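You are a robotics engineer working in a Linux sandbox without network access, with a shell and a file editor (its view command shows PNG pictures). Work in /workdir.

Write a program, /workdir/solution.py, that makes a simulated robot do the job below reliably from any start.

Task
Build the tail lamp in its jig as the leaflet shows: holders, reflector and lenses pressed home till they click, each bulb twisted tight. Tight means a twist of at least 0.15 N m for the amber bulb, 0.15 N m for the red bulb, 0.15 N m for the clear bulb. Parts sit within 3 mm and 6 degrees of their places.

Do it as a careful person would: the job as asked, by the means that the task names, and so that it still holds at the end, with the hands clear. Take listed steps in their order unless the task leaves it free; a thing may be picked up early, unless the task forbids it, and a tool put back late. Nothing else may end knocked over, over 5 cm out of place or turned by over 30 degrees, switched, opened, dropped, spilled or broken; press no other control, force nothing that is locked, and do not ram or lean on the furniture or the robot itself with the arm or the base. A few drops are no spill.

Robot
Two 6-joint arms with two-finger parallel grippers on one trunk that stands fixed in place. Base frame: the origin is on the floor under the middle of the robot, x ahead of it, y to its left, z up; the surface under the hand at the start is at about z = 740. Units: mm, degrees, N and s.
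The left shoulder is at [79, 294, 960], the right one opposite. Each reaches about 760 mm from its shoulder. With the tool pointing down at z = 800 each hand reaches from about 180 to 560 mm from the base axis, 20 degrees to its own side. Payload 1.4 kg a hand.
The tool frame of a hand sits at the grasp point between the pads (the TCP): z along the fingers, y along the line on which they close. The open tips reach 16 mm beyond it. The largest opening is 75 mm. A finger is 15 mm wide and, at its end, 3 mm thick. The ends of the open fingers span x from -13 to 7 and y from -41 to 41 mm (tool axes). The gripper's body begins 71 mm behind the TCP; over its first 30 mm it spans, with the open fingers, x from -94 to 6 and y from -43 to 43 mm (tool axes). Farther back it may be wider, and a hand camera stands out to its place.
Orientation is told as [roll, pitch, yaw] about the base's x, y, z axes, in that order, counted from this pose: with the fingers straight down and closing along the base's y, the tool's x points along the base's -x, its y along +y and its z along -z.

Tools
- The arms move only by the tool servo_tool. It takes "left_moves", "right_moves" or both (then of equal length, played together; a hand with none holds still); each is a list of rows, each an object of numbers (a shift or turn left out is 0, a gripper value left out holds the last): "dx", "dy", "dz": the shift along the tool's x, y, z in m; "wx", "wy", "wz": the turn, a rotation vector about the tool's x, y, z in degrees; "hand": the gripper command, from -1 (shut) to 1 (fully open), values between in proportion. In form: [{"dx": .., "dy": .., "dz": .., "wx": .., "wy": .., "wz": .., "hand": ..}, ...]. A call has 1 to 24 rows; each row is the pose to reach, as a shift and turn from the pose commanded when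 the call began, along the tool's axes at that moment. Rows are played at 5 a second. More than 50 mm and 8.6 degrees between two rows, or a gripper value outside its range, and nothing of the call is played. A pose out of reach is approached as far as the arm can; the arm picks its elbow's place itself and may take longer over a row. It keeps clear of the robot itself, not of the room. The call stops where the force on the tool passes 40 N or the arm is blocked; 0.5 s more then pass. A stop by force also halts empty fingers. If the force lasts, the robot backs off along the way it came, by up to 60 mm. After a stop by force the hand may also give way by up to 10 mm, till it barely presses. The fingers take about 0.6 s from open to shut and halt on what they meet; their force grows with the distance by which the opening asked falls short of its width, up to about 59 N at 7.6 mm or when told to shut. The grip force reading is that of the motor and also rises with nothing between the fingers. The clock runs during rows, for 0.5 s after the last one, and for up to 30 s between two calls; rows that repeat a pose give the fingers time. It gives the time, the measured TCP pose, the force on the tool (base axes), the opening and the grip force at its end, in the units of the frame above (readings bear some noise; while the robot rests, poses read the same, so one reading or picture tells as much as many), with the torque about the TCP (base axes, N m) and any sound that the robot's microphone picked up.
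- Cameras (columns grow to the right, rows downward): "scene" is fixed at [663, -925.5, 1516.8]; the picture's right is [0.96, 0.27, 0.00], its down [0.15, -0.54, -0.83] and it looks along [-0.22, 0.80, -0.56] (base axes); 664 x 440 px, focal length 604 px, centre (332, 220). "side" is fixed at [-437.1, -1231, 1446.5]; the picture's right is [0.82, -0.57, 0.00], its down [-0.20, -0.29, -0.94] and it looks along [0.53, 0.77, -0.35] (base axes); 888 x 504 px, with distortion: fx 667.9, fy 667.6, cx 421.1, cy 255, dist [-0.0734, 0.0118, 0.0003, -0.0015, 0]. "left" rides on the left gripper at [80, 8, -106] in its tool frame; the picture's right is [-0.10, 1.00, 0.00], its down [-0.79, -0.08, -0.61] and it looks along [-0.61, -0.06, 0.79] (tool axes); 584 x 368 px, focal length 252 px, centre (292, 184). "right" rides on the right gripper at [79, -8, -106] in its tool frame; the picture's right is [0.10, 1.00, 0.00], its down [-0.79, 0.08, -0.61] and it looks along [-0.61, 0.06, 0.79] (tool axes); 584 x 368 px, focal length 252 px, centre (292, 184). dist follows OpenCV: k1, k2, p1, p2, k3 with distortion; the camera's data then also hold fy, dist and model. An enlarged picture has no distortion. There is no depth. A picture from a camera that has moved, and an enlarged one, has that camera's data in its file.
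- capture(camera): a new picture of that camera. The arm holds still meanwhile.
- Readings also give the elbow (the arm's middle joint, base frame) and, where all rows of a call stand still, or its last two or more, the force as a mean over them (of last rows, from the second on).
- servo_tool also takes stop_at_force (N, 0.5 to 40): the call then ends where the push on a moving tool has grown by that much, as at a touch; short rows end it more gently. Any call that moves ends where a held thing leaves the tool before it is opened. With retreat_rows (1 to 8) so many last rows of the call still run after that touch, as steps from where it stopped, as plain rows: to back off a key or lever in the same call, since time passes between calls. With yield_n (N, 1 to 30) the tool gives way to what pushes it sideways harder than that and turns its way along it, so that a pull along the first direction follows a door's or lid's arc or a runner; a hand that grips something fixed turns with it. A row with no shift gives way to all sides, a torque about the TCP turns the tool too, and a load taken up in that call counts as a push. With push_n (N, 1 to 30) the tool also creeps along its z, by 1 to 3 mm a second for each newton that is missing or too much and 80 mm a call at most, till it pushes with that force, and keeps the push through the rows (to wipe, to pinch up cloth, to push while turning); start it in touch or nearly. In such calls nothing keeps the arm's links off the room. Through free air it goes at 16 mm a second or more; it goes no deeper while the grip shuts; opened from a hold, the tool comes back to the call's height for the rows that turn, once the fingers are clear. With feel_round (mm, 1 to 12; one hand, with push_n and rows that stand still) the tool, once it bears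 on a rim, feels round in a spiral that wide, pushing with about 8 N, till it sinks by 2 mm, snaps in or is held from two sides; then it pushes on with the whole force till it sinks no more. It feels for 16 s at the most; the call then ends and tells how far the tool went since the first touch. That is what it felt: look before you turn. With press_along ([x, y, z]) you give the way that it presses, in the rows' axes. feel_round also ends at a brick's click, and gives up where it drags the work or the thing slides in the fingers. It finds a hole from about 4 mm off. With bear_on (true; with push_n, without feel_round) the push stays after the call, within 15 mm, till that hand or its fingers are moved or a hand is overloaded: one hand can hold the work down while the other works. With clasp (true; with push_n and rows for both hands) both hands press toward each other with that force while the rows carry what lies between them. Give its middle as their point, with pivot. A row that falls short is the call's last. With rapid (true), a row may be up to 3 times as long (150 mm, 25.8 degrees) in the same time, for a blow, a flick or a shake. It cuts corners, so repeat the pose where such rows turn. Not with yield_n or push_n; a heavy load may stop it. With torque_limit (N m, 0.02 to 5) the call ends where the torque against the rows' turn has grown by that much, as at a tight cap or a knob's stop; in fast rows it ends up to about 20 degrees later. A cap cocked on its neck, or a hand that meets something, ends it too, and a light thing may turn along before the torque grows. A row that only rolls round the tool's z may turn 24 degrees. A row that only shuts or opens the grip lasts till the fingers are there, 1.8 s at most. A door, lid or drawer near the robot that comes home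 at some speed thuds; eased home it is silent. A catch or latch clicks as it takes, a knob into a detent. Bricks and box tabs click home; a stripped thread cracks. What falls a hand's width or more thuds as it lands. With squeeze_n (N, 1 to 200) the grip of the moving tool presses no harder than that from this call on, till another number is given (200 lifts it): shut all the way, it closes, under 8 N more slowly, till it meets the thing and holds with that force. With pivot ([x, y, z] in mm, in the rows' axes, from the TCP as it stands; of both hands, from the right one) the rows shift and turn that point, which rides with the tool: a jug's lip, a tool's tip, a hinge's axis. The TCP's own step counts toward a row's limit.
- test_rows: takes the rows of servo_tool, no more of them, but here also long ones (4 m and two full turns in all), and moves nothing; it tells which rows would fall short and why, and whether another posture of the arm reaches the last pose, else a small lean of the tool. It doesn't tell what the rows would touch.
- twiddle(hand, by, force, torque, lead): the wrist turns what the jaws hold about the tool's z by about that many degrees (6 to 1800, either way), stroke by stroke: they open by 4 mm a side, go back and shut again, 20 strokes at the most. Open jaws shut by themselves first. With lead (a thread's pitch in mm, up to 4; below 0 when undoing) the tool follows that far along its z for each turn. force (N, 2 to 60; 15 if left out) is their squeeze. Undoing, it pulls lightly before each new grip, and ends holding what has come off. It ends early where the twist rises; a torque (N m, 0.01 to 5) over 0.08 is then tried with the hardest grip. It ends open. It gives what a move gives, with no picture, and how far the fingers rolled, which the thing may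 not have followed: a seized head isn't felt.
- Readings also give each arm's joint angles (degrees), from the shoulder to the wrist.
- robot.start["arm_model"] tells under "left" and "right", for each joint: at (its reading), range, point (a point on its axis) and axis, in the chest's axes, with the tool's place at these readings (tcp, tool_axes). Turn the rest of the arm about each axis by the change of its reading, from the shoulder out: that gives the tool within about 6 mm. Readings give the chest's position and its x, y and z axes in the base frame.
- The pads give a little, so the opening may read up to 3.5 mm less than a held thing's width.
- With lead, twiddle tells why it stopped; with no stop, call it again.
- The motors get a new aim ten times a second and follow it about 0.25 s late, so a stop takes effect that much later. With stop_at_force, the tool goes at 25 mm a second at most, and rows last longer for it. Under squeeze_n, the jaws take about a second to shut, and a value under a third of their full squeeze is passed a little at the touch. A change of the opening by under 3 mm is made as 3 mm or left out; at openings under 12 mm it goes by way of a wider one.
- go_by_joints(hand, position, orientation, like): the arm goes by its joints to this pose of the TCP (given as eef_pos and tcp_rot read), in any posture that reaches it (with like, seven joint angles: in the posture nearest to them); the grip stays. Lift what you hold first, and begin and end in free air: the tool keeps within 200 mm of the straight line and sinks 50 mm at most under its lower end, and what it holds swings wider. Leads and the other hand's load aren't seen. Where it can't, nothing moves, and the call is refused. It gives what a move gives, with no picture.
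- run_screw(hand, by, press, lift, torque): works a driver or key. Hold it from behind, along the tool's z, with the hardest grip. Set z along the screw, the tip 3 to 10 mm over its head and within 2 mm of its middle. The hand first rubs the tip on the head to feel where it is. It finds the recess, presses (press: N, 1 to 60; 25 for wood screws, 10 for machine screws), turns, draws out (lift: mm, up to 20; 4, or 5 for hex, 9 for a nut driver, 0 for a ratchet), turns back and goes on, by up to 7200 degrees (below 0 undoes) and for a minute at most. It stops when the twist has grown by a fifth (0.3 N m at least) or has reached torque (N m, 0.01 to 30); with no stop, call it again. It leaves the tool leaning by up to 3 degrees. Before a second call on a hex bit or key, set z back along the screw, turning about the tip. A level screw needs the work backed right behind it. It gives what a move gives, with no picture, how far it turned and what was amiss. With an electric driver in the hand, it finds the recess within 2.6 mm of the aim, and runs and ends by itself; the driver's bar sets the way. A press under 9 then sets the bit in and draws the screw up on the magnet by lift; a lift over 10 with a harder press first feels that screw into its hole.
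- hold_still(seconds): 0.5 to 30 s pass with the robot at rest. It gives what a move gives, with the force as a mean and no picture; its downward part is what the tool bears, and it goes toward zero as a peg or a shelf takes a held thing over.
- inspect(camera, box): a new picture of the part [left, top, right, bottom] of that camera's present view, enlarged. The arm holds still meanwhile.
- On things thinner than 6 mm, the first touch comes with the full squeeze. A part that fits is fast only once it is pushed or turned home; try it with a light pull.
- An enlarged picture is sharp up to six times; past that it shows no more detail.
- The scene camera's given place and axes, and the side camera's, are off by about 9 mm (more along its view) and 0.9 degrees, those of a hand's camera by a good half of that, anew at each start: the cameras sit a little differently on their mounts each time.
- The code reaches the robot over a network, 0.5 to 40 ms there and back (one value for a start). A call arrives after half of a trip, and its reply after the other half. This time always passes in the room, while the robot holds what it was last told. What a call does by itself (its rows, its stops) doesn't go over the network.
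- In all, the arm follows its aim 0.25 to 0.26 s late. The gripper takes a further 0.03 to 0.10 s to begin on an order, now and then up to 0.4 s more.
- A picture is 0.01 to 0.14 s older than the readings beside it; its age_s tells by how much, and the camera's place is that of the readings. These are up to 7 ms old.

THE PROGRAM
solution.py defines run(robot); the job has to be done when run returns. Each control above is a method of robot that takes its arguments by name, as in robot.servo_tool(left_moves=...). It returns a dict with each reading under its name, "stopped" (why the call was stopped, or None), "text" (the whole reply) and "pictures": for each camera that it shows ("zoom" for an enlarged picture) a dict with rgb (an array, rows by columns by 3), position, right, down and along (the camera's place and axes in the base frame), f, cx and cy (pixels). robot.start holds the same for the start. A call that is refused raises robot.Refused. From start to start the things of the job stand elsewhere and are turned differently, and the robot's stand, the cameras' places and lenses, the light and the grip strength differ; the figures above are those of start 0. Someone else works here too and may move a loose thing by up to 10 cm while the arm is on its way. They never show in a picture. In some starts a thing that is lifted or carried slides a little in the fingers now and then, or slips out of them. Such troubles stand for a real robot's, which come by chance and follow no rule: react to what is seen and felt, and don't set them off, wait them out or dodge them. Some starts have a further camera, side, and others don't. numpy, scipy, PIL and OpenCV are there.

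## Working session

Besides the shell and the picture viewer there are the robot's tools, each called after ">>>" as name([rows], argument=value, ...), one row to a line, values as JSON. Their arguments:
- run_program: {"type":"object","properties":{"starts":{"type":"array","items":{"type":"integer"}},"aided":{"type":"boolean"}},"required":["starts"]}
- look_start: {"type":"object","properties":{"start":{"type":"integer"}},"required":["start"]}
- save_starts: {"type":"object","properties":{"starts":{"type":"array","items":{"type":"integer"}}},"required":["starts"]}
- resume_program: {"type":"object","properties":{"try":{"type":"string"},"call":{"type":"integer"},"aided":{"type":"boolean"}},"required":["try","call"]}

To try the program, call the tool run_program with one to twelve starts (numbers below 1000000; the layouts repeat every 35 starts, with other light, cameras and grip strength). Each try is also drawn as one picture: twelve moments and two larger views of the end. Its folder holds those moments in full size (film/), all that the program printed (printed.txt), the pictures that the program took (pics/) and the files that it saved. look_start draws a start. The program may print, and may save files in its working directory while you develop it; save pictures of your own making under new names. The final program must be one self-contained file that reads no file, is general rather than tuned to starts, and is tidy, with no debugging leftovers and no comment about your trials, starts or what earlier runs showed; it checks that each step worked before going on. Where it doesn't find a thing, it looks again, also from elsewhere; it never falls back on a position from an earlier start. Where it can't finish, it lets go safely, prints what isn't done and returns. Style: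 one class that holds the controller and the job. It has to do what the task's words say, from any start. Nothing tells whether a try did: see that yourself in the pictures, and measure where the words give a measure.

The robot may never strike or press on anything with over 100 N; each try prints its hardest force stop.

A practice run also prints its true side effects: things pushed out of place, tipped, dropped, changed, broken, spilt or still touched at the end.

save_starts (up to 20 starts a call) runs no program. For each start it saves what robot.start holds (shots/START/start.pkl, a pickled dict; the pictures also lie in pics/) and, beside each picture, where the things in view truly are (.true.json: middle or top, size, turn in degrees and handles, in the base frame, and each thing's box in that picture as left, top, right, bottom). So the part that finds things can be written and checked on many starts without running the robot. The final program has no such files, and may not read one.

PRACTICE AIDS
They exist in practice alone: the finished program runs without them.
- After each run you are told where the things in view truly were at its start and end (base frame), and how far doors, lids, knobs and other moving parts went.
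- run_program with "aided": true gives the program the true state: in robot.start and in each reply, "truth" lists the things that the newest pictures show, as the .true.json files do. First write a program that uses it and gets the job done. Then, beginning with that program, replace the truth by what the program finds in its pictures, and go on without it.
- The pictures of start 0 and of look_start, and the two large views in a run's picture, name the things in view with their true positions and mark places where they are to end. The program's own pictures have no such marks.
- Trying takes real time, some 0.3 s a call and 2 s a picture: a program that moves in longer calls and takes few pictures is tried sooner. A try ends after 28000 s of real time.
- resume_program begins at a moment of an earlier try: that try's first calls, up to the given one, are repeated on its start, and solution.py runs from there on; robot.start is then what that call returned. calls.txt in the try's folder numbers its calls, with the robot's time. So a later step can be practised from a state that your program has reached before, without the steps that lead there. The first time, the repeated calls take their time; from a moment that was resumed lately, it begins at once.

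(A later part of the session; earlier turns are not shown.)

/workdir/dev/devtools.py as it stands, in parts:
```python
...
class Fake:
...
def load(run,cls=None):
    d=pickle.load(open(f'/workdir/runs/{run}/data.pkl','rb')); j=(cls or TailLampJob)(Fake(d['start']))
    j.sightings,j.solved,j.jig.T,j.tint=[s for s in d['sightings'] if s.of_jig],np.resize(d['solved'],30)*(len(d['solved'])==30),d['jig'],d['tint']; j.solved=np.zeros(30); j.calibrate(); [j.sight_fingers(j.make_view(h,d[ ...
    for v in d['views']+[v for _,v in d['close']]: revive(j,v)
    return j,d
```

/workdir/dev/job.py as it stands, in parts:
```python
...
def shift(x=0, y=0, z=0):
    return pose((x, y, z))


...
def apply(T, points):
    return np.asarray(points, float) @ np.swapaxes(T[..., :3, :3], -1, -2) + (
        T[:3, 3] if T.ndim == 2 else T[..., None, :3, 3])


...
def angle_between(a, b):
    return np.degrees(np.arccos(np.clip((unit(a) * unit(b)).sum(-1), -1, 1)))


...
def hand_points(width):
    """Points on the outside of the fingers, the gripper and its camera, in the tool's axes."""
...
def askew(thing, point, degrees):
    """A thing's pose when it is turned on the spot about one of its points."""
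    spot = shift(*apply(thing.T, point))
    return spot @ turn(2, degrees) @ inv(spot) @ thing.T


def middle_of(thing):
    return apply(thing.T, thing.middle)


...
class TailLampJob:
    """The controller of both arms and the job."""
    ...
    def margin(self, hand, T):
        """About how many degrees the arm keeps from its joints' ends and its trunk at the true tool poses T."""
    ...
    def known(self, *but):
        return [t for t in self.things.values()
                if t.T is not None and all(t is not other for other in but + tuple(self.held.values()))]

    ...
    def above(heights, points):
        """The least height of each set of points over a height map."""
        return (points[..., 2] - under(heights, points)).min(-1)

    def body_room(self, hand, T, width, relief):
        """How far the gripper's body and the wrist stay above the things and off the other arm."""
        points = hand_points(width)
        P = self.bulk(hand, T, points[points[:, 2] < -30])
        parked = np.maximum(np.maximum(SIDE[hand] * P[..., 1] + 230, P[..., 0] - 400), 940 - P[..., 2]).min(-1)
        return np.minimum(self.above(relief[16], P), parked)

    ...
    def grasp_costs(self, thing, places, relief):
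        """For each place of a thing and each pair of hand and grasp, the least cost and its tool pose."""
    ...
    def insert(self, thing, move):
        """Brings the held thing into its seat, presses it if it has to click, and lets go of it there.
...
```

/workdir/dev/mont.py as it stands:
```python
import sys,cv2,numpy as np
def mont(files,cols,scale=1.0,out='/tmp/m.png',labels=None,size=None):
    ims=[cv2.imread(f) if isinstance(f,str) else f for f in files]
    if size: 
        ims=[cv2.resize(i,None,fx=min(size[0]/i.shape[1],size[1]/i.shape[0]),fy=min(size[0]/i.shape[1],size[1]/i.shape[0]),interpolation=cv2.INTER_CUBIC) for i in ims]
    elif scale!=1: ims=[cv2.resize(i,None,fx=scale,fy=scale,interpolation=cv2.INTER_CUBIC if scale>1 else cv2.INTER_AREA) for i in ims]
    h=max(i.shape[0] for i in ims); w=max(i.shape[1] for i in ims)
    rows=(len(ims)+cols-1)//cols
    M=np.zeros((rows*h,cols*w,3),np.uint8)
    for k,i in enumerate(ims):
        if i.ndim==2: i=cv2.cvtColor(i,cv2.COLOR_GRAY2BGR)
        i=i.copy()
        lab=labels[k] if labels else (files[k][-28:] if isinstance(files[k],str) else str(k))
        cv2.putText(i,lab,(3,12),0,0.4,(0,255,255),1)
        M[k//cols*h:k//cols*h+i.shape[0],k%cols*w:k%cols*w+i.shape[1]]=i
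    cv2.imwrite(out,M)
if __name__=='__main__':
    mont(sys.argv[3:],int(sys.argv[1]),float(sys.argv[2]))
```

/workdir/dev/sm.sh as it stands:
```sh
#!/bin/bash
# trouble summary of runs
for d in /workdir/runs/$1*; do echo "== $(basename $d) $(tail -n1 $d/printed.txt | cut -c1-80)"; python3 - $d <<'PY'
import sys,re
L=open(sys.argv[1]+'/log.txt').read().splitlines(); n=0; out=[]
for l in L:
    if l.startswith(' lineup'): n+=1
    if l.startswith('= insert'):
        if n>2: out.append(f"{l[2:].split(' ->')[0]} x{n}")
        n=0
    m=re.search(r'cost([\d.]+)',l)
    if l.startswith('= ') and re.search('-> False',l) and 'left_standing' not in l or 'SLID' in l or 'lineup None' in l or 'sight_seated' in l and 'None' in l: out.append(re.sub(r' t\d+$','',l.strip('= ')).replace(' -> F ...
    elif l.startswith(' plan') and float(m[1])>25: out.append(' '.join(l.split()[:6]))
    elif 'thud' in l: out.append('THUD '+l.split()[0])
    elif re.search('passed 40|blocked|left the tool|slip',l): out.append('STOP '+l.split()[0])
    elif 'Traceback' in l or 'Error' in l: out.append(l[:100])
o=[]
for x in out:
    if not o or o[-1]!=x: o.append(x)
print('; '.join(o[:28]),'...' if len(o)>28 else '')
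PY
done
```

>>> run_program(starts=[12,19,20,21,22,23,24,25], aided=true)

```text
start 12: the program ran to its end; ended at 809 s after 601 calls; force stops 0; side effects: none; picture: runs/039_start12/film.png
truly, at the start (base frame, mm): tail lamp housing middle [541.0, 90.0, 752.0], turned 92.0 degrees; green bulb holder middle [321.0, -140.0, 755.0], turned 179.0 degrees; blue bulb holder middle [260.0, -117.0, 755.0], turned -31.0 degrees; yellow bulb holder middle [214.0, -243.0, 755.0], turned 88.0 degrees; amber bulb middle [430.0, -402.0, 751.0], turned -118.0 degrees; red bulb middle [278.0, -360.0, 751.0], turned -64.0 degrees; clear bulb middle [517.0, -177.0, 751.0], turned 119.0 degrees; red reflector middle [317.0, -64.0, 747.0], turned -171.0 degrees; amber lens middle [334.0, 351.0, 768.0], turned 124.0 degrees; red lens middle [505.0, 282.0, 768.0], turned 93.0 degrees; clear lens middle [299.0, 64.0, 768.0], turned 61.0 degrees; bulb board middle [354.0, -244.0, 751.0], turned -86.0 degrees; tail lamp leaflet middle [715.0, 15.0, 873.0], turned -86.0 degrees
truly, at the end (base frame, mm): tail lamp housing middle [450.0, 1.0, 760.0], turned -90.0 degrees; green bulb holder middle [450.0, 86.0, 769.0], turned -18.0 degrees; blue bulb holder middle [450.0, 25.0, 769.0], turned 176.0 degrees; yellow bulb holder middle [450.0, -37.0, 769.0], turned 25.0 degrees; amber bulb middle [449.0, 86.0, 793.0], turned 125.0 degrees; red bulb middle [450.0, 25.0, 792.0], turned 96.0 degrees; clear bulb middle [450.0, -37.0, 792.0], turned 99.0 degrees; red reflector middle [450.0, -93.0, 773.0], turned -90.0 degrees; amber lens middle [450.0, 87.0, 795.0], turned 90.0 degrees; red lens middle [450.0, 25.0, 795.0], turned 90.0 degrees; clear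 lens middle [450.0, -37.0, 795.0], turned 0.0 degrees; bulb board middle [354.0, -244.0, 751.0], turned -86.0 degrees; orange lead middle [277.0, -555.0, 743.0]; white lead middle [365.0, -555.0, 743.0]; green lead middle [453.0, -555.0, 743.0]; orange plug middle [256.0, -653.0, 747.0], turned -180.0 degrees
The tail lamp is built.

start 19: the program ran to its end; ended at 552 s after 430 calls; force stops 0; side effects: none; picture: runs/039_start19/film.png
truly, at the start (base frame, mm): tail lamp housing middle [302.0, -5.0, 752.0], turned 94.0 degrees; green bulb holder middle [470.0, -315.0, 755.0], turned -97.0 degrees; blue bulb holder middle [535.0, -231.0, 755.0], turned -107.0 degrees; yellow bulb holder middle [335.0, -218.0, 765.0], turned 136.0 degrees; amber bulb middle [385.0, -320.0, 751.0], turned 70.0 degrees; red bulb middle [438.0, -2.0, 759.0], turned -95.0 degrees; clear bulb middle [226.0, -52.0, 751.0], turned 138.0 degrees; red reflector middle [248.0, -168.0, 747.0], turned 170.0 degrees; amber lens middle [339.0, 294.0, 768.0], turned 117.0 degrees; red lens middle [631.0, 349.0, 768.0], turned -67.0 degrees; clear lens middle [512.0, 387.0, 768.0], turned 2.0 degrees; bulb board middle [391.0, -218.0, 751.0], turned -89.0 degrees; orange lead middle [277.0, -505.0, 743.0]
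truly, at the end (base frame, mm): tail lamp housing middle [450.0, 49.0, 760.0], turned -90.0 degrees; green bulb holder middle [450.0, 135.0, 769.0], turned -12.0 degrees; blue bulb holder middle [450.0, 73.0, 769.0], turned -116.0 degrees; yellow bulb holder middle [449.0, 11.0, 769.0], turned 166.0 degrees; amber bulb middle [450.0, 135.0, 792.0], turned 1.0 degrees; red bulb middle [450.0, 73.0, 792.0], turned 72.0 degrees; clear bulb middle [449.0, 11.0, 793.0], turned -158.0 degrees; red reflector middle [248.0, -168.0, 747.0], turned 170.0 degrees; amber lens middle [339.0, 294.0, 768.0], turned 117.0 degrees; red lens middle [631.0, 349.0, 768.0], turned -67.0 degrees; clear lens middle [512.0, 387.0, 768.0], turned 2.0 degrees; bulb board middle [391.0, -218.0, 751.0], turned -89.0 degrees; orange lead middle [277.0, -505.0, 743.0]; white lead middle [365.0, -505.0, 743.0]; green lead middle [453.0, -505.0, 743.0]; orange plug middle [256.0, -603.0, 747.0], turned -180.0 degrees
Not done: clear bulb, reflector, amber lens, red lens, clear lens

start 20: the program ran to its end; ended at 667 s after 505 calls; force stops 0; side effects: none; picture: runs/039_start20/film.png
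truly, at the start (base frame, mm): tail lamp housing middle [294.0, 130.0, 752.0], turned -98.0 degrees; green bulb holder middle [626.0, -281.0, 755.0], turned 76.0 degrees; blue bulb holder middle [505.0, -327.0, 755.0], turned -133.0 degrees; yellow bulb holder middle [404.0, -395.0, 755.0], turned -135.0 degrees; amber bulb middle [440.0, -8.0, 759.0], turned 40.0 degrees; red bulb middle [354.0, -66.0, 751.0], turned 89.0 degrees; clear bulb middle [487.0, 10.0, 759.0], turned -65.0 degrees; red reflector middle [253.0, -69.0, 747.0], turned 92.0 degrees; amber lens middle [379.0, 378.0, 768.0], turned -76.0 degrees; red lens middle [609.0, 311.0, 768.0], turned 15.0 degrees; clear lens middle [536.0, 420.0, 768.0], turned -61.0 degrees; orange lead middle [277.0, -505.0, 743.0]; white lead middle [366.0, -505.0, 743.0]; orange plug middle [298.0, -603.0, 747.0], turned -180.0 degrees; green lead middle [454.0, -505.0, 743.0]; orange plug middle [256.0, -603.0, 747.0], turned -180.0 degrees
truly, at the end (base frame, mm): tail lamp housing middle [449.0, 50.0, 760.0], turned -90.0 degrees; green bulb holder middle [449.0, 135.0, 769.0], turned 95.0 degrees; blue bulb holder middle [449.0, 74.0, 769.0], turned -98.0 degrees; yellow bulb holder middle [449.0, 11.0, 769.0], turned 141.0 degrees; amber bulb middle [449.0, 135.0, 792.0], turned -123.0 degrees; red bulb middle [449.0, 73.0, 792.0], turned 88.0 degrees; clear bulb middle [449.0, 11.0, 792.0], turned 79.0 degrees; red reflector middle [449.0, -44.0, 773.0], turned 90.0 degrees; amber lens middle [449.0, 136.0, 795.0], turned 90.0 degrees; red lens middle [449.0, 74.0, 795.0], turned -91.0 degrees; clear lens middle [449.0, 12.0, 795.0], turned -180.0 degrees; bulb board middle [399.0, -225.0, 751.0],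 turned -90.0 degrees; orange lead middle [277.0, -505.0, 743.0]; white lead middle [366.0, -505.0, 743.0]; green lead middle [454.0, -505.0, 743.0]; orange plug middle [256.0, -603.0, 747.0], turned -180.0 degrees
The tail lamp is built.

start 21: the program ran to its end; ended at 627 s after 533 calls; force stops 0; side effects: none; picture: runs/039_start21/film.png
truly, at the start (base frame, mm): tail lamp housing middle [373.0, 367.0, 752.0], turned 59.0 degrees; green bulb holder middle [629.0, -224.0, 755.0], turned 106.0 degrees; blue bulb holder middle [378.0, -190.0, 765.0], turned -99.0 degrees; yellow bulb holder middle [526.0, 147.0, 763.0], turned -72.0 degrees; amber bulb middle [455.0, -245.0, 761.0], turned -86.0 degrees; red bulb middle [618.0, -50.0, 751.0], turned -58.0 degrees; clear bulb middle [329.0, -212.0, 755.0], turned 173.0 degrees; red reflector middle [376.0, -24.0, 747.0], turned -27.0 degrees; amber lens middle [538.0, 307.0, 768.0], turned -52.0 degrees; red lens middle [576.0, 458.0, 768.0], turned 180.0 degrees; clear lens middle [615.0, 160.0, 768.0], turned -91.0 degrees; orange lead middle [327.0, -455.0, 743.0]; orange plug middle [306.0, -553.0, 747.0], turned -180.0 degrees; orange plug middle [348.0, -553.0, 747.0], turned 180.0 degrees; white lead middle [415.0, -455.0, 743.0]; white plug middle [394.0, -553.0, 747.0], turned -180.0 degrees
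truly, at the end (base frame, mm): tail lamp housing middle [499.0, 99.0, 760.0], turned -90.0 degrees; green bulb holder middle [499.0, 185.0, 769.0], turned 146.0 degrees; blue bulb holder middle [499.0, 123.0, 769.0], turned -89.0 degrees; yellow bulb holder middle [499.0, 61.0, 769.0], turned -3.0 degrees; amber bulb middle [500.0, 185.0, 792.0], turned 95.0 degrees; red bulb middle [618.0, -50.0, 751.0], turned -58.0 degrees; clear bulb middle [328.0, -210.0, 755.0], turned 138.0 degrees; red reflector middle [376.0, -24.0, 747.0], turned -27.0 degrees; amber lens middle [538.0, 307.0, 768.0], turned -52.0 degrees; red lens middle [576.0, 458.0, 768.0], turned 180.0 degrees; clear lens middle [615.0, 160.0, 768.0], turned -91.0 degrees; orange lead middle [327.0, -455.0, 743.0]; white lead middle [415.0, -455.0, 743.0]; bulb board middle [435.0, -226.0, 751.0], turned -100.0 degrees; orange plug middle [306.0, -553.0, 747.0], turned -180.0 degrees; orange plug middle [348.0, -553.0, 747.0], turned 180.0 degrees
Not done: red bulb, clear bulb, reflector, amber lens, red lens, clear lens

start 22: the program ran to its end; ended at 847 s after 622 calls; force stops 0; side effects: none; picture: runs/039_start22/film.png
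truly, at the start (base frame, mm): tail lamp housing middle [299.0, 272.0, 752.0], turned 88.0 degrees; green bulb holder middle [458.0, 185.0, 763.0], turned -180.0 degrees; blue bulb holder middle [404.0, -68.0, 755.0], turned -98.0 degrees; yellow bulb holder middle [359.0, -358.0, 755.0], turned -132.0 degrees; amber bulb middle [525.0, 30.0, 751.0], turned 9.0 degrees; red bulb middle [459.0, -104.0, 751.0], turned 146.0 degrees; clear bulb middle [532.0, -226.0, 751.0], turned 90.0 degrees; red reflector middle [324.0, -20.0, 747.0], turned -25.0 degrees; amber lens middle [566.0, 364.0, 768.0], turned -113.0 degrees; red lens middle [570.0, 223.0, 768.0], turned -144.0 degrees; clear lens middle [408.0, 393.0, 768.0], turned -163.0 degrees; orange lead middle [277.0, -455.0, 743.0]; white lead middle [366.0, -455.0, 743.0]; orange plug middle [298.0, -553.0, 747.0], turned -180.0 degrees; orange plug middle [256.0, -553.0, 747.0], turned -180.0 degrees; white plug middle [344.0, -553.0, 747.0], turned -180.0 degrees
truly, at the end (base frame, mm): tail lamp housing middle [450.0, 100.0, 760.0], turned -90.0 degrees; green bulb holder middle [449.0, 186.0, 769.0], turned -124.0 degrees; blue bulb holder middle [449.0, 124.0, 769.0], turned 103.0 degrees; yellow bulb holder middle [450.0, 62.0, 769.0], turned 47.0 degrees; amber bulb middle [449.0, 186.0, 792.0], turned 19.0 degrees; red bulb middle [449.0, 124.0, 793.0], turned 75.0 degrees; clear bulb middle [450.0, 62.0, 792.0], turned 89.0 degrees; red reflector middle [450.0, 6.0, 773.0], turned -90.0 degrees; amber lens middle [449.0, 186.0, 795.0], turned -180.0 degrees; red lens middle [449.0, 124.0, 795.0], turned -180.0 degrees; clear lens middle [450.0, 62.0, 795.0], turned 0.0 degrees; orange lead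 middle [277.0, -455.0, 743.0]; white lead middle [366.0, -455.0, 743.0]; bulb board middle [345.0, -181.0, 751.0], turned -96.0 degrees; orange plug middle [256.0, -553.0, 747.0], turned -180.0 degrees; orange plug middle [298.0, -553.0, 747.0], turned -180.0 degrees
The tail lamp is built.

start 23: the program ran to its end; ended at 792 s after 563 calls; force stops 0; side effects: none; picture: runs/039_start23/film.png
truly, at the start (base frame, mm): tail lamp housing middle [385.0, -64.0, 752.0], turned -91.0 degrees; green bulb holder middle [662.0, -76.0, 755.0], turned 58.0 degrees; blue bulb holder middle [400.0, -335.0, 765.0], turned -2.0 degrees; yellow bulb holder middle [342.0, -335.0, 755.0], turned 91.0 degrees; amber bulb middle [641.0, -277.0, 751.0], turned 81.0 degrees; red bulb middle [475.0, -416.0, 751.0], turned 86.0 degrees; clear bulb middle [464.0, -52.0, 751.0], turned -148.0 degrees; red reflector middle [632.0, -204.0, 747.0], turned -117.0 degrees; amber lens middle [429.0, 330.0, 768.0], turned -104.0 degrees; red lens middle [584.0, 214.0, 768.0], turned -94.0 degrees; clear lens middle [444.0, 144.0, 768.0], turned 105.0 degrees; orange lead middle [377.0, -555.0, 743.0]; orange plug middle [356.0, -653.0, 747.0], turned -180.0 degrees; orange plug middle [398.0, -653.0, 747.0], turned -180.0 degrees; white lead middle [466.0, -555.0, 743.0]; white plug middle [444.0, -653.0, 747.0], turned -180.0 degrees
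truly, at the end (base frame, mm): tail lamp housing middle [550.0, 1.0, 760.0], turned -90.0 degrees; green bulb holder middle [550.0, 86.0, 770.0], turned 37.0 degrees; blue bulb holder middle [550.0, 25.0, 769.0], turned 33.0 degrees; yellow bulb holder middle [550.0, -37.0, 769.0], turned -178.0 degrees; amber bulb middle [550.0, 85.0, 793.0], turned 113.0 degrees; red bulb middle [550.0, 25.0, 792.0], turned 53.0 degrees; clear bulb middle [550.0, -37.0, 792.0], turned 110.0 degrees; red reflector middle [550.0, -93.0, 773.0], turned -91.0 degrees; amber lens middle [550.0, 87.0, 795.0], turned 0.0 degrees; red lens middle [550.0, 25.0, 796.0], turned -180.0 degrees; clear lens middle [550.0, -37.0, 795.0], turned 179.0 degrees; bulb board middle [484.0, -284.0, 751.0], turned -93.0 degrees; orange lead middle [377.0, -555.0, 743.0]; white lead middle [466.0, -555.0, 743.0]; orange plug middle [356.0, -653.0, 747.0], turned -180.0 degrees; orange plug middle [398.0, -653.0, 747.0], turned -180.0 degrees
The tail lamp is built.

start 24: the program ran to its end; ended at 600 s after 504 calls; force stops 0; side effects: none; picture: runs/039_start24/film.png
truly, at the start (base frame, mm): tail lamp housing middle [359.0, 177.0, 752.0], turned -86.0 degrees; green bulb holder middle [362.0, -53.0, 755.0], turned -74.0 degrees; blue bulb holder middle [455.0, 153.0, 755.0], turned 95.0 degrees; yellow bulb holder middle [466.0, -15.0, 755.0], turned -136.0 degrees; amber bulb middle [623.0, -214.0, 751.0], turned 88.0 degrees; red bulb middle [686.0, -102.0, 751.0], turned -3.0 degrees; clear bulb middle [464.0, -155.0, 761.0], turned -121.0 degrees; red reflector middle [358.0, -148.0, 747.0], turned 95.0 degrees; amber lens middle [615.0, 487.0, 768.0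], turned 15.0 degrees; red lens middle [500.0, 450.0, 768.0], turned -52.0 degrees; clear lens middle [390.0, 379.0, 768.0], turned 82.0 degrees; orange lead middle [377.0, -405.0, 743.0]; orange plug middle [356.0, -503.0, 747.0], turned -180.0 degrees; orange plug middle [398.0, -503.0, 747.0], turned -180.0 degrees; white lead middle [465.0, -405.0, 743.0]; white plug middle [444.0, -503.0, 747.0], turned -180.0 degrees
truly, at the end (base frame, mm): tail lamp housing middle [549.0, 150.0, 760.0], turned -90.0 degrees; green bulb holder middle [550.0, 235.0, 769.0], turned -78.0 degrees; blue bulb holder middle [549.0, 174.0, 769.0], turned 169.0 degrees; yellow bulb holder middle [549.0, 111.0, 769.0], turned -97.0 degrees; amber bulb middle [550.0, 235.0, 793.0], turned 41.0 degrees; red bulb middle [686.0, -102.0, 751.0], turned -3.0 degrees; clear bulb middle [464.0, -155.0, 761.0], turned -121.0 degrees; red reflector middle [358.0, -148.0, 747.0], turned 95.0 degrees; amber lens middle [615.0, 487.0, 768.0], turned 15.0 degrees; red lens middle [500.0, 450.0, 768.0], turned -52.0 degrees; clear lens middle [390.0, 379.0, 768.0], turned 82.0 degrees; orange lead middle [377.0, -405.0, 743.0]; orange plug middle [356.0, -503.0, 747.0], turned -180.0 degrees; white lead middle [465.0, -405.0, 743.0]; orange plug middle [398.0, -503.0, 747.0], turned -180.0 degrees; white plug middle [444.0, -503.0, 747.0], turned -180.0 degrees
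Not done: red bulb, clear bulb, reflector, amber lens, red lens, clear lens

start 25: the program ran to its end; ended at 643 s after 485 calls; force stops 0; side effects: none; picture: runs/039_start25/film.png
truly, at the start (base frame, mm): tail lamp housing middle [306.0, -26.0, 752.0], turned -88.0 degrees; green bulb holder middle [503.0, -343.0, 765.0], turned -55.0 degrees; blue bulb holder middle [598.0, -23.0, 755.0], turned -95.0 degrees; yellow bulb holder middle [645.0, -117.0, 755.0], turned -148.0 degrees; amber bulb middle [518.0, 6.0, 759.0], turned -59.0 degrees; red bulb middle [420.0, -421.0, 751.0], turned 82.0 degrees; clear bulb middle [485.0, -416.0, 751.0], turned 65.0 degrees; red reflector middle [609.0, -184.0, 747.0], turned -29.0 degrees; amber lens middle [633.0, 235.0, 768.0], turned -139.0 degrees; red lens middle [440.0, 208.0, 768.0], turned 180.0 degrees; clear lens middle [322.0, 148.0, 768.0], turned 119.0 degrees; bulb board middle [433.0, -276.0, 751.0], turned -102.0 degrees
truly, at the end (base frame, mm): tail lamp housing middle [500.0, -49.0, 760.0], turned -90.0 degrees; green bulb holder middle [500.0, 37.0, 769.0], turned -30.0 degrees; blue bulb holder middle [500.0, -25.0, 769.0], turned -171.0 degrees; yellow bulb holder middle [500.0, -87.0, 769.0], turned 134.0 degrees; amber bulb middle [500.0, 37.0, 792.0], turned 77.0 degrees; red bulb middle [500.0, -25.0, 792.0], turned 85.0 degrees; clear bulb middle [500.0, -87.0, 792.0], turned -167.0 degrees; red reflector middle [500.0, -143.0, 773.0], turned -90.0 degrees; amber lens middle [500.0, 37.0, 795.0], turned -179.0 degrees; red lens middle [499.0, -25.0, 796.0], turned 179.0 degrees; clear lens middle [500.0, -87.0, 795.0], turned 89.0 degrees; bulb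 board middle [433.0, -276.0, 751.0], turned -102.0 degrees; orange lead middle [327.0, -605.0, 743.0]; white lead middle [415.0, -605.0, 743.0]; green lead middle [503.0, -605.0, 743.0]
The tail lamp is built.
```

```bash
cd /workdir; dev/sm.sh 039
```

```text
== 039_start12 The tail lamp is built.
SLID green holder [ 10.2  -0.3   8.6  -0.4 -26.5  -0.9] #125; insert green holder x4; plan yellow holder right lean120 cost41.9; plan yellow holder right lean120 cost41.2; plan yellow holder right lean-102 cost36.9; plan yellow holder right lean-102 cost36.8; plan yellow holder right lean-102 cost36.9; plan yellow holder right lean-102 cost36.8; SLID yellow holder [-6.6 -0.6  1.1  0.2 10.6  0.8] #233; plan yellow holder right lean-102 cost36.8; plan yellow holder right lean102 cost36.9; insert clear bulb! #433; install clear bulb! #433 
== 039_start19 Not done: clear bulb, reflector, amber lens, red lens, clear lens
insert blue holder x3; plan amber bulb right lean84 cost31.9; sight_seated clear bulb! #369; tighten clear bulb! #369; install clear bulb! #369; sight_seated clear bulb! #378; tighten clear bulb! #378; install clear bulb! #378; sight_seated clear bulb! #387; tighten clear bulb! #387; install clear bulb! #387; sight_seated clear bulb! #396; tighten clear bulb! #396; install clear bulb! #396; sight_seated clear bulb! #405; tighten clear bulb! #405; install clear bulb! #405; sight_seated clear bulb! #414; tighten clear bulb! #414; install clear bulb! #414; sight_seated clear bulb! #423; tighten clear bulb! #423; install clear bulb! #423 
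== 039_start20 The tail lamp is built.
plan green holder right lean-114 cost29.4; pick green holder! #139; insert green holder x3 
== 039_start21 Not done: red bulb, clear bulb, reflector, amber lens, red lens, clear lens
plan green holder right lean-120 cost39.2; SLID green holder [-2.5  0.3 -1.7 -0.1  0.4  0.1] #128; plan amber bulb right lean84 cost43.1; pick amber bulb! #215; plan amber bulb right lean84 cost38.0; plan amber bulb left lean30 cost45.1; pick amber bulb! #228; plan amber bulb right lean96 cost45.8; plan red bulb right lean0 cost91.6; plan red bulb right lean0 cost93.2; plan red bulb right lean0 cost84.7; plan red bulb right lean0 cost93.2; plan red bulb right lean0 cost92.0; plan red bulb right lean0 cost92.7; plan red bulb right lean0 cost87.7; plan red bulb right lean0 cost93.2; plan red bulb right lean0 cost86.6; plan red bulb right lean0 cost88.1; plan red bulb right lean0 cost93.2; install red bulb! #328; plan red bulb right lean0 cost93.2; plan red bulb right lean0 cost87.7; plan red bulb right lean0 cost88.8; plan red bulb right lean0 cost88.6; plan red bulb right lean0 cost93.2; plan red bulb right lean0 cost86.1; plan red bulb right lean0 cost93.2; plan red bulb right lean0 cost91.4 ...
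== 039_start22 The tail lamp is built.
plan amber bulb left lean96 cost29.8; plan amber bulb left lean96 cost43.6; plan red bulb right lean84 cost32.6; SLID red bulb [-2.1 -0.4  0.4  2.7 -1.4 12.5] #277; insert clear bulb! #370; install clear bulb! #370; insert clear bulb! #403; install clear bulb! #403; STOP #555; insert clear lens! #555; install clear lens! #555 
== 039_start23 The tail lamp is built.
SLID housing [-2.9 -0.9  1.2 -0.1 -0.  -0.3] #84; lineup None; insert housing! #87; install housing! #87; plan amber bulb right lean54 cost44.7; plan amber bulb right lean54 cost28.6; plan clear bulb right lean-90 cost30.0; insert clear lens x4 
== 039_start24 Not done: red bulb, clear bulb, reflector, amber lens, red lens, clear lens
plan green holder left lean-108 cost31.3; plan blue holder left lean102 cost35.1; plan blue holder left lean-60 cost29.7; plan blue holder left lean-60 cost30.7; plan amber bulb right lean-72 cost25.1; plan red bulb right lean6 cost99.0; plan red bulb right lean0 cost87.9; plan red bulb right lean0 cost89.6; plan red bulb right lean0 cost87.2; plan red bulb right lean0 cost87.7; plan red bulb right lean0 cost84.6; plan red bulb right lean0 cost86.4; plan red bulb right lean0 cost87.3; plan red bulb right lean0 cost85.2; plan red bulb right lean0 cost87.4; plan red bulb right lean0 cost85.2; install red bulb! #298; plan red bulb right lean0 cost85.2; plan red bulb right lean0 cost84.2; plan red bulb right lean0 cost90.2; plan red bulb right lean0 cost84.3; plan red bulb right lean0 cost86.1; plan red bulb right lean0 cost85.0; plan red bulb right lean0 cost84.2; plan red bulb right lean0 cost89.4; plan red bulb right lean0 cost84.2; plan red bulb right lean0 cost88.6; plan red bulb right lean0 cost88.2 ...
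== 039_start25 The tail lamp is built.
plan yellow holder right lean-120 cost41.8; plan red bulb right lean-54 cost38.7; insert red lens x3; insert clear lens x4 
```

```bash
cd /workdir; a=$(grep -n "= insert clear" runs/039_start19/log.txt | head -1 | cut -d: -f1); sed -n "$((a-3)),$((a+60))p" runs/039_start19/log.txt | cut -c1-190
```

```text
  #363 t481 r2  at[440.5  14.7 805.6] F[-0.5  0.2 -1.4] M-0.02 w23.8 g51 
  #364 t482 r1 sque200 at[440.1  14.4 805.4] F[-0.9 -0.8 -1.5] M-0.01 w35.7 g0 
  #365 t483 r2  at[440.8  15.8 848.9] F[ 0.6 -0.6 -0.1] M0.03 w35.7 g0 
= insert clear bulb -> True #365 t483
= overhead clear bulb -> ('right', -12, 120, np.float64(2.6)) #365 t483
  #367 t489 r24  at[445.7   2.2 864.5] F[-1.5 -2.9  0. ] M-0.04 w55.7 g0 
  #368 t491 r7  at[447.4   9.  849.1] F[ 1.   0.1 -0.2] M-0.05 w55.7 g0 
 refit jig q0.73 found0.84 col0.88 n596 d[-0.2 -0.4 -0.1] rot[-1.6  1.7  0.1] #369 
 refit clear bulb q0.31 found0.42 col0.76 n113 d[-0.2 -0.5 -1.5] rot[1.3 0.  0.1] #369 true[449.0, 11.0, 793.0] tilt1 mine[448.5  10.5 792.1]
 refit clear bulb q0.32 found0.42 col0.76 n113 d[-0.3 -0.4 -1.7] rot[ 1.3 -0.   0.8] #369 true[449.0, 11.0, 793.0] tilt1 mine[448.4  10.6 791.8]
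= sight_seated clear bulb -> None #369 t491
= tighten clear bulb -> False #369 t491
= install clear bulb -> False #369 t491
  #371 t494 r12  at[429.7  23.6 863.9] F[2.8 1.4 0.5] M0.0 w74.7 g0 
 refit jig q0.33 found0.96 col0.35 n401 d[-0.   1.4  0.6] rot[-0.5  1.   0.1] #372 
 refit housing q0.68 found0.82 col0.83 n653 d[ 0.5 -0.6  0.6] rot[0.4 0.  0. ] #372 true[450.0, 49.0, 760.0] tilt0 mine[448.4  51.2 760.7]
= sight_seated housing -> [0.6 0.6 0.6 0.4 0.  0. ] #372 t494
= check_housing  -> True #372 t494
  #374 t496 r3  at[429.2  23.2 860.7] F[ 2.9  1.4 -0.3] M0.02 w74.7 g0 
 refit jig q0.71 found0.86 col0.83 n970 d[-0.3  1.   0.9] rot[-0.8  1.   0.1] #375 
 refit clear bulb q0.63 found0.85 col0.75 n121 d[-2.5 -1.8  1.2] rot[ 1.  -1.1  0.1] #375 true[449.0, 11.0, 793.0] tilt1 mine[445.5  11.  796.3]
= sight_seated clear bulb -> [ 1.9 -2.5  1.2  1.  -1.1 -0.3] #375 t496
= left_standing clear bulb -> True #375 t496
= overhead clear bulb -> ('right', -12, 120, np.float64(2.6)) #375 t496
  #377 t500 r12  at[448.    8.8 853.6] F[-2.1 -2.5 -0.4] M-0.03 w55.7 g0 
 refit jig q0.75 found0.85 col0.88 n620 d[ 0.3 -0.9 -0.4] rot[-1.1  1.4 -0.1] #378 
 refit clear bulb q0.34 found0.46 col0.76 n112 d[ 0.3 -0.7 -1.9] rot[0.6 0.2 0.1] #378 true[449.0, 11.0, 793.0] tilt1 mine[449.1   9.9 791.6]
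 refit clear bulb q0.34 found0.46 col0.75 n113 d[-0.   0.3 -3.5] rot[0.4 0.3 0.7] #378 true[449.0, 11.0, 793.0] tilt1 mine[448.8  10.9 790. ]
= sight_seated clear bulb -> None #378 t500
= tighten clear bulb -> False #378 t500
= install clear bulb -> False #378 t500
  #380 t503 r12  at[429.6  22.8 859.2] F[2. 1. 1.] M0.05 w74.7 g0 
 refit jig q0.34 found0.96 col0.36 n394 d[-0.2  1.3  0.7] rot[-0.5  1.   0.1] #381 
 refit housing q0.68 found0.80 col0.85 n631 d[ 0.5 -0.6  0.5] rot[0.3 0.1 0. ] #381 true[450.0, 49.0, 760.0] tilt0 mine[448.3  51.2 760.7]
= sight_seated housing -> [0.6 0.6 0.6 0.3 0.1 0. ] #381 t503
= check_housing  -> True #381 t503
  #383 t505 r3  at[428.9  23.6 862. ] F[-0.2 -0.6 -0.4] M0.0 w74.7 g0 
 refit jig q0.74 found0.85 col0.86 n986 d[-0.   1.1  0.8] rot[-0.8  0.9  0.1] #384 
 refit clear bulb q0.63 found0.84 col0.74 n121 d[-2.5 -1.8  1.2] rot[ 0.8 -1.3 -0. ] #384 true[449.0, 11.0, 793.0] tilt1 mine[445.9  11.1 796.2]
= sight_seated clear bulb -> [ 2.  -2.6  1.2  0.8 -1.3 -0.3] #384 t505
= left_standing clear bulb -> True #384 t505
= overhead clear bulb -> ('right', -12, 120, np.float64(2.6)) #384 t505
  #386 t508 r12  at[448.5   9.4 853.5] F[-1.4 -1.2  0.8] M0.01 w55.7 g0 
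 refit jig q0.75 found0.84 col0.89 n608 d[ 0.1 -1.  -0.4] rot[-1.1  1.4 -0.1] #387 
 refit clear bulb q0.34 found0.45 col0.76 n113 d[ 0.5 -1.2 -1.1] rot[ 1.5  0.3 -0.1] #387 true[449.0, 11.0, 793.0] tilt1 mine[449.1   9.4 792.4]
 refit clear bulb q0.33 found0.44 col0.76 n112 d[ 0.7 -1.9  0.1] rot[1.6 0.1 1.2] #387 true[449.0, 11.0, 793.0] tilt1 mine[449.3   8.6 793.6]
= sight_seated clear bulb -> None #387 t508
= tighten clear bulb -> False #387 t508
= install clear bulb -> False #387 t508
  #389 t512 r12  at[428.7  22.4 860.6] F[ 1.3  0.8 -0.6] M0.03 w74.7 g0 
 refit jig q0.35 found0.97 col0.36 n410 d[0.2 1.2 0.6] rot[-0.5  1.   0. ] #390 
 refit housing q0.70 found0.81 col0.86 n641 d[ 0.5 -0.6  0.6] rot[ 0.4  0.1 -0. ] #390 true[450.0, 49.0, 760.0] tilt0 mine[448.7  51.1 760.7]
= sight_seated housing -> [ 0.6  0.6  0.6  0.4  0.1 -0. ] #390 t512
= check_housing  -> True #390 t512
  #392 t513 r3  at[429.7  23.1 860.6] F[-0.6 -0.8 -0.5] M-0.02 w74.7 g0 
 refit jig q0.71 found0.86 col0.83 n967 d[0.4 1.1 1. ] rot[-0.8  1.   0.1] #393 
 refit clear bulb q0.62 found0.83 col0.75 n120 d[-2.3 -1.7  1. ] rot[ 0.8 -0.9 -0.1] #393 true[449.0, 11.0, 793.0] tilt1 mine[446.4  11.1 796.1]
= sight_seated clear bulb -> [ 1.8 -2.4  1.   0.8 -0.9 -0.3] #393 t513
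= left_standing clear bulb -> True #393 t513
= overhead clear bulb -> ('right', -12, 120, np.float64(2.6)) #393 t513
  #395 t517 r12  at[447.4  10.1 853.3] F[-2.8 -2.9 -0.8] M-0.02 w55.7 g0 
 refit jig q0.75 found0.84 col0.89 n612 d[-0.  -1.  -0.4] rot[-1.1  1.4 -0. ] #396 
 refit clear bulb q0.34 found0.45 col0.76 n112 d[ 0.2 -0.9 -1.5] rot[-0.1  0.   0.1] #396 true[449.0, 11.0, 793.0] tilt1 mine[448.7   9.6 791.9]
 refit clear bulb q0.33 found0.44 col0.76 n112 d[ 0.5 -2.1  0.4] rot[-0.5 -0.3  0.6] #396 true[449.0, 11.0, 793.0] tilt1 mine[449.    8.4 793.8]
```

```bash
cd /workdir; python3 dev/mont.py 2 1 runs/039_start19/ov/369.png runs/039_start19/ov/375.png runs/039_start19/ov/378.png runs/039_start19/ov/387.png; grep -n "plan red bulb\|accept red bulb" runs/039_start21/log.txt | head -8 | cut -c1-170;  grep -n "plan red bulb\|accept red bulb" runs/039_start24/log.txt | head -8 | cut -c1-170; ls runs/039_start2[14]/st
```

```text
73: accept red bulb True q0.48 at[622.3 -54.5 747.8] tilt81 err[ 4.3 -4.5 -3.2] ttilt81 #64
385: plan red bulb right lean0 cost91.6 final=False skew-13 to[302.9   9.4 758.8]
388: accept red bulb True q0.59 at[620.  -51.6 750. ] tilt80 err[ 2.  -1.6 -1. ] ttilt81 #301
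390: plan red bulb right lean0 cost93.2 final=False skew-26 to[302.9   9.4 758.8]
391: plan red bulb right lean0 cost93.2 final=False skew-26 to[302.9   9.4 758.8]
393: accept red bulb True q0.61 at[619.6 -48.  751.7] tilt80 err[1.6 2.  0.7] ttilt81 #304
395: plan red bulb right lean0 cost84.7 final=False skew-26 to[346.1  70.4 758.8]
396: plan red bulb right lean0 cost84.7 final=False skew-26 to[346.1  70.4 758.8]
73: accept red bulb True q0.62 at[ 693.9 -104.1  745.1] tilt82 err[ 7.9 -2.1 -5.9] ttilt81 #64
349: plan red bulb right lean6 cost99.0 final=True skew0 to[548.8 174.3 813.4]
352: accept red bulb True q0.82 at[ 688.2 -104.5  749.3] tilt82 err[ 2.2 -2.5 -1.7] ttilt81 #271
354: plan red bulb right lean0 cost87.9 final=False skew0 to[397.6  14.3 758.8]
355: plan red bulb right lean0 cost87.9 final=False skew0 to[397.6  14.3 758.8]
357: accept red bulb True q0.82 at[ 686.8 -101.6  748.7] tilt82 err[ 0.8  0.4 -2.3] ttilt81 #274
359: plan red bulb right lean0 cost89.6 final=False skew0 to[397.6  14.3 758.8]
360: plan red bulb right lean0 cost89.6 final=False skew0 to[397.6  14.3 758.8]
runs/039_start21/st:
111.pkl
144.pkl
176.pkl
203.pkl
296.pkl
331.pkl
364.pkl
397.pkl
430.pkl
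463.pkl
496.pkl
64.pkl

runs/039_start24/st:
119.pkl
166.pkl
197.pkl
266.pkl
301.pkl
334.pkl
367.pkl
400.pkl
433.pkl
466.pkl
64.pkl
91.pkl
```

View /tmp/m.png

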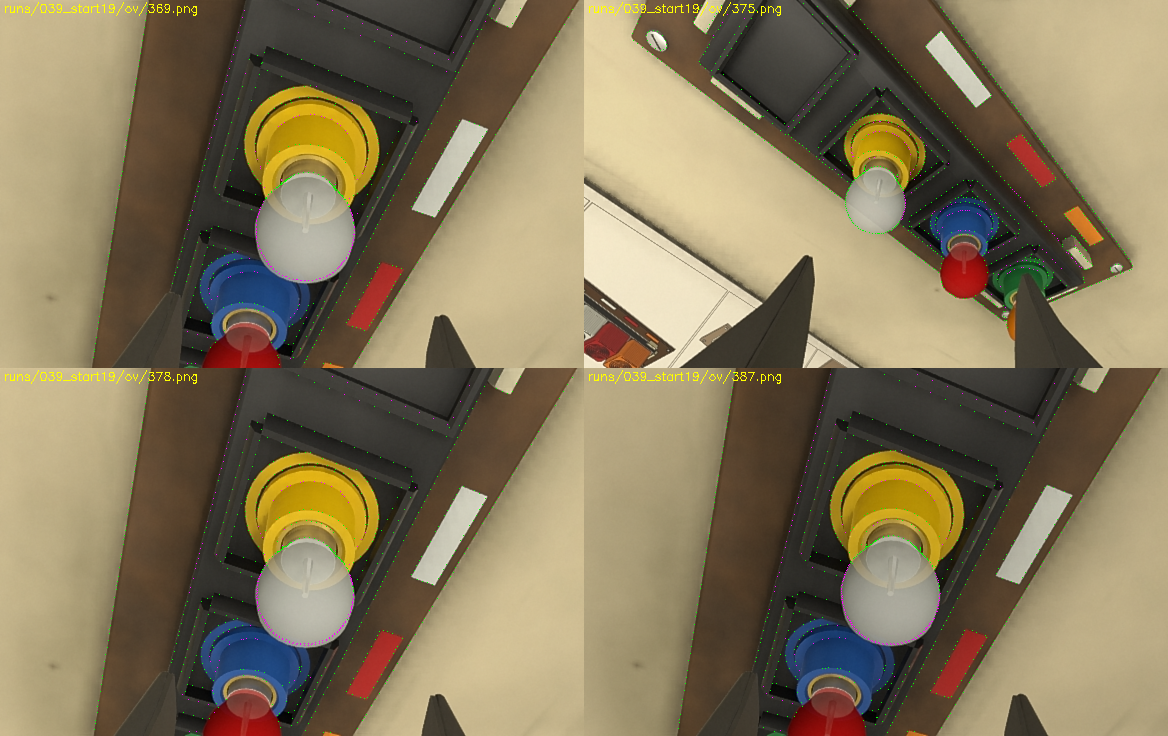

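```bash
cd /workdir/dev; cat > /tmp/far.py <<'E'
import sys; sys.path.insert(0,'/workdir/dev')
from evalplan import *
for path in ('039_start21/st/331.pkl','039_start24/st/301.pkl'):
    d=pickle.load(open('/workdir/runs/'+path,'rb')); j=TailLampJob(Fake(d.pop('start'))); j.__dict__.update(d)
    t=j.things['red bulb']; g=apply(t.T,(0,0,GLOBE_Z)); rad=g[:2]-j.shoulder['right'][:2]
    print(path,g,'axis',np.degrees(np.arctan2(t.T[1,2],t.T[0,2])),'radial',np.degrees(np.arctan2(rad[1],rad[0])),norm(rad),len(j.failed),j.joint_offset['right'])
    print([ (o.name,middle_of(o).round()) for o in j.known(t) if norm(middle_of(o)-g)<250])
    relief=j.relief(t); hand='right'
    for sk in (-52,-39,-26,-13,0,13,26,39,52):
        lie=askew(t,t.grasps[0].point,sk); c,P=j.grasp_costs(t,lie[None],relief); k=c[0].argmin(); T=P[0,k]; gr=t.grasps[k%len(t.grasps)]
        if c[0,k]>=99: print(sk,'none'); continue
        pts=hand_points(min(gr.width+11,75)); F=apply(T,pts[pts[:,2]>-30]); B=apply(T,pts[pts[:,2]<-30])
        print(sk,'cost%.0f'%c[0,k],'w',gr.width,'lean',gr.lean,'tilt%.0f'%angle_between(T[:3,2],(0,0,-1)),'roll%.2f'%T[2,1],'margin%.1f %.1f'%(j.margin(hand,T),j.margin(hand,shift(z=60)@T)),'fing',np.array([j.above(relief[b],F) for b in (0,2,4,8)]),'body%.0f %.0f'%(j.above(relief[4],B),j.body_room(hand,T,60,relief)))
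E
OMP_NUM_THREADS=1 python3 /tmp/far.py
```

```text
039_start21/st/331.pkl [629.7 -46.9 751.8] axis 16.941048438629537 radial 23.956145174347213 623.3604456031915 2 [ 0.4  1.1 -1.4  3.7  2.5  0.2]
[('jig', array([499., 101., 750.])), ('housing', array([499., 101., 760.])), ('clear lens', array([617., 160., 768.]))]
-52 cost40 w 25.26 lean 96 tilt21 roll-0.26 margin0.7 0.7 fing [-1.8 -1.8 -1.8 -1.8] body15 5
-39 cost43 w 47 lean 0 tilt31 roll-0.16 margin20.1 13.3 fing [-5.5 -5.5 -5.5 -5.5] body35 26
-26 cost44 w 47 lean 0 tilt46 roll-0.16 margin33.5 30.6 fing [-5.8 -5.8 -5.8 -5.8] body15 15
-13 cost77 w 47 lean 0 tilt60 roll-0.16 margin13.5 11.8 fing [-5.4 -5.4 -5.4 -5.4] body-24 -24
0 cost76 w 47 lean 0 tilt60 roll0.16 margin-9.5 -11.9 fing [-5.4 -5.4 -5.4 -5.4] body-32 -73
13 cost75 w 47 lean 0 tilt46 roll0.16 margin-8.9 -8.9 fing [-5.8 -5.8 -5.8 -5.8] body-11 -24
26 cost75 w 47 lean 0 tilt46 roll0.16 margin1.6 -8.9 fing [-5.8 -5.8 -5.8 -5.8] body-24 -24
39 cost49 w 47 lean 0 tilt17 roll-0.16 margin1.6 1.6 fing [-3.3 -3.3 -3.3 -3.3] body20 11
52 cost43 w 47 lean 0 tilt31 roll0.16 margin19.6 12.6 fing [-5.5 -5.5 -5.5 -5.5] body25 25
039_start24/st/301.pkl [687.9 -93.7 752. ] axis 91.33753707029206 radial 18.189666910607425 660.9401797655914 0 [-0.3  0.8  0.3  0.9 -0.6 -0.6]
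[('board', array([ 500., -124.,  751.])), ('clear bulb', array([ 467., -155.,  759.]))]
-52 none
-39 cost76 w 47 lean 0 tilt60 roll0.16 margin20.6 21.1 fing [-5.2 -5.2 -5.2 -5.2] body-36 -42
-26 cost46 w 47 lean 0 tilt46 roll0.16 margin20.3 17.6 fing [-5.6 -5.6 -5.6 -5.6] body6 6
-13 cost46 w 47 lean 0 tilt46 roll0.16 margin28.9 27.1 fing [-5.6 -5.6 -5.6 -5.6] body6 6
0 cost48 w 47 lean 0 tilt46 roll0.16 margin31.1 29.6 fing [-5.6 -5.6 -5.6 -5.6] body6 -6
13 cost72 w 47 lean 0 tilt46 roll0.16 margin28.3 26.7 fing [-5.6 -5.6 -5.6 -5.6] body-6 -6
26 cost69 w 47 lean 0 tilt46 roll0.16 margin19.4 17.1 fing [-5.6 -5.6 -5.6 -5.6] body-3 -3
39 cost76 w 47 lean 0 tilt60 roll0.16 margin37.3 38.6 fing [-5.2 -5.2 -5.2 -5.2] body-27 -35
52 cost63 w 25.26 lean -48 tilt36 roll-0.26 margin2.4 1.6 fing [-1.5 -1.5 -1.5 -1.5] body-8 -12
```

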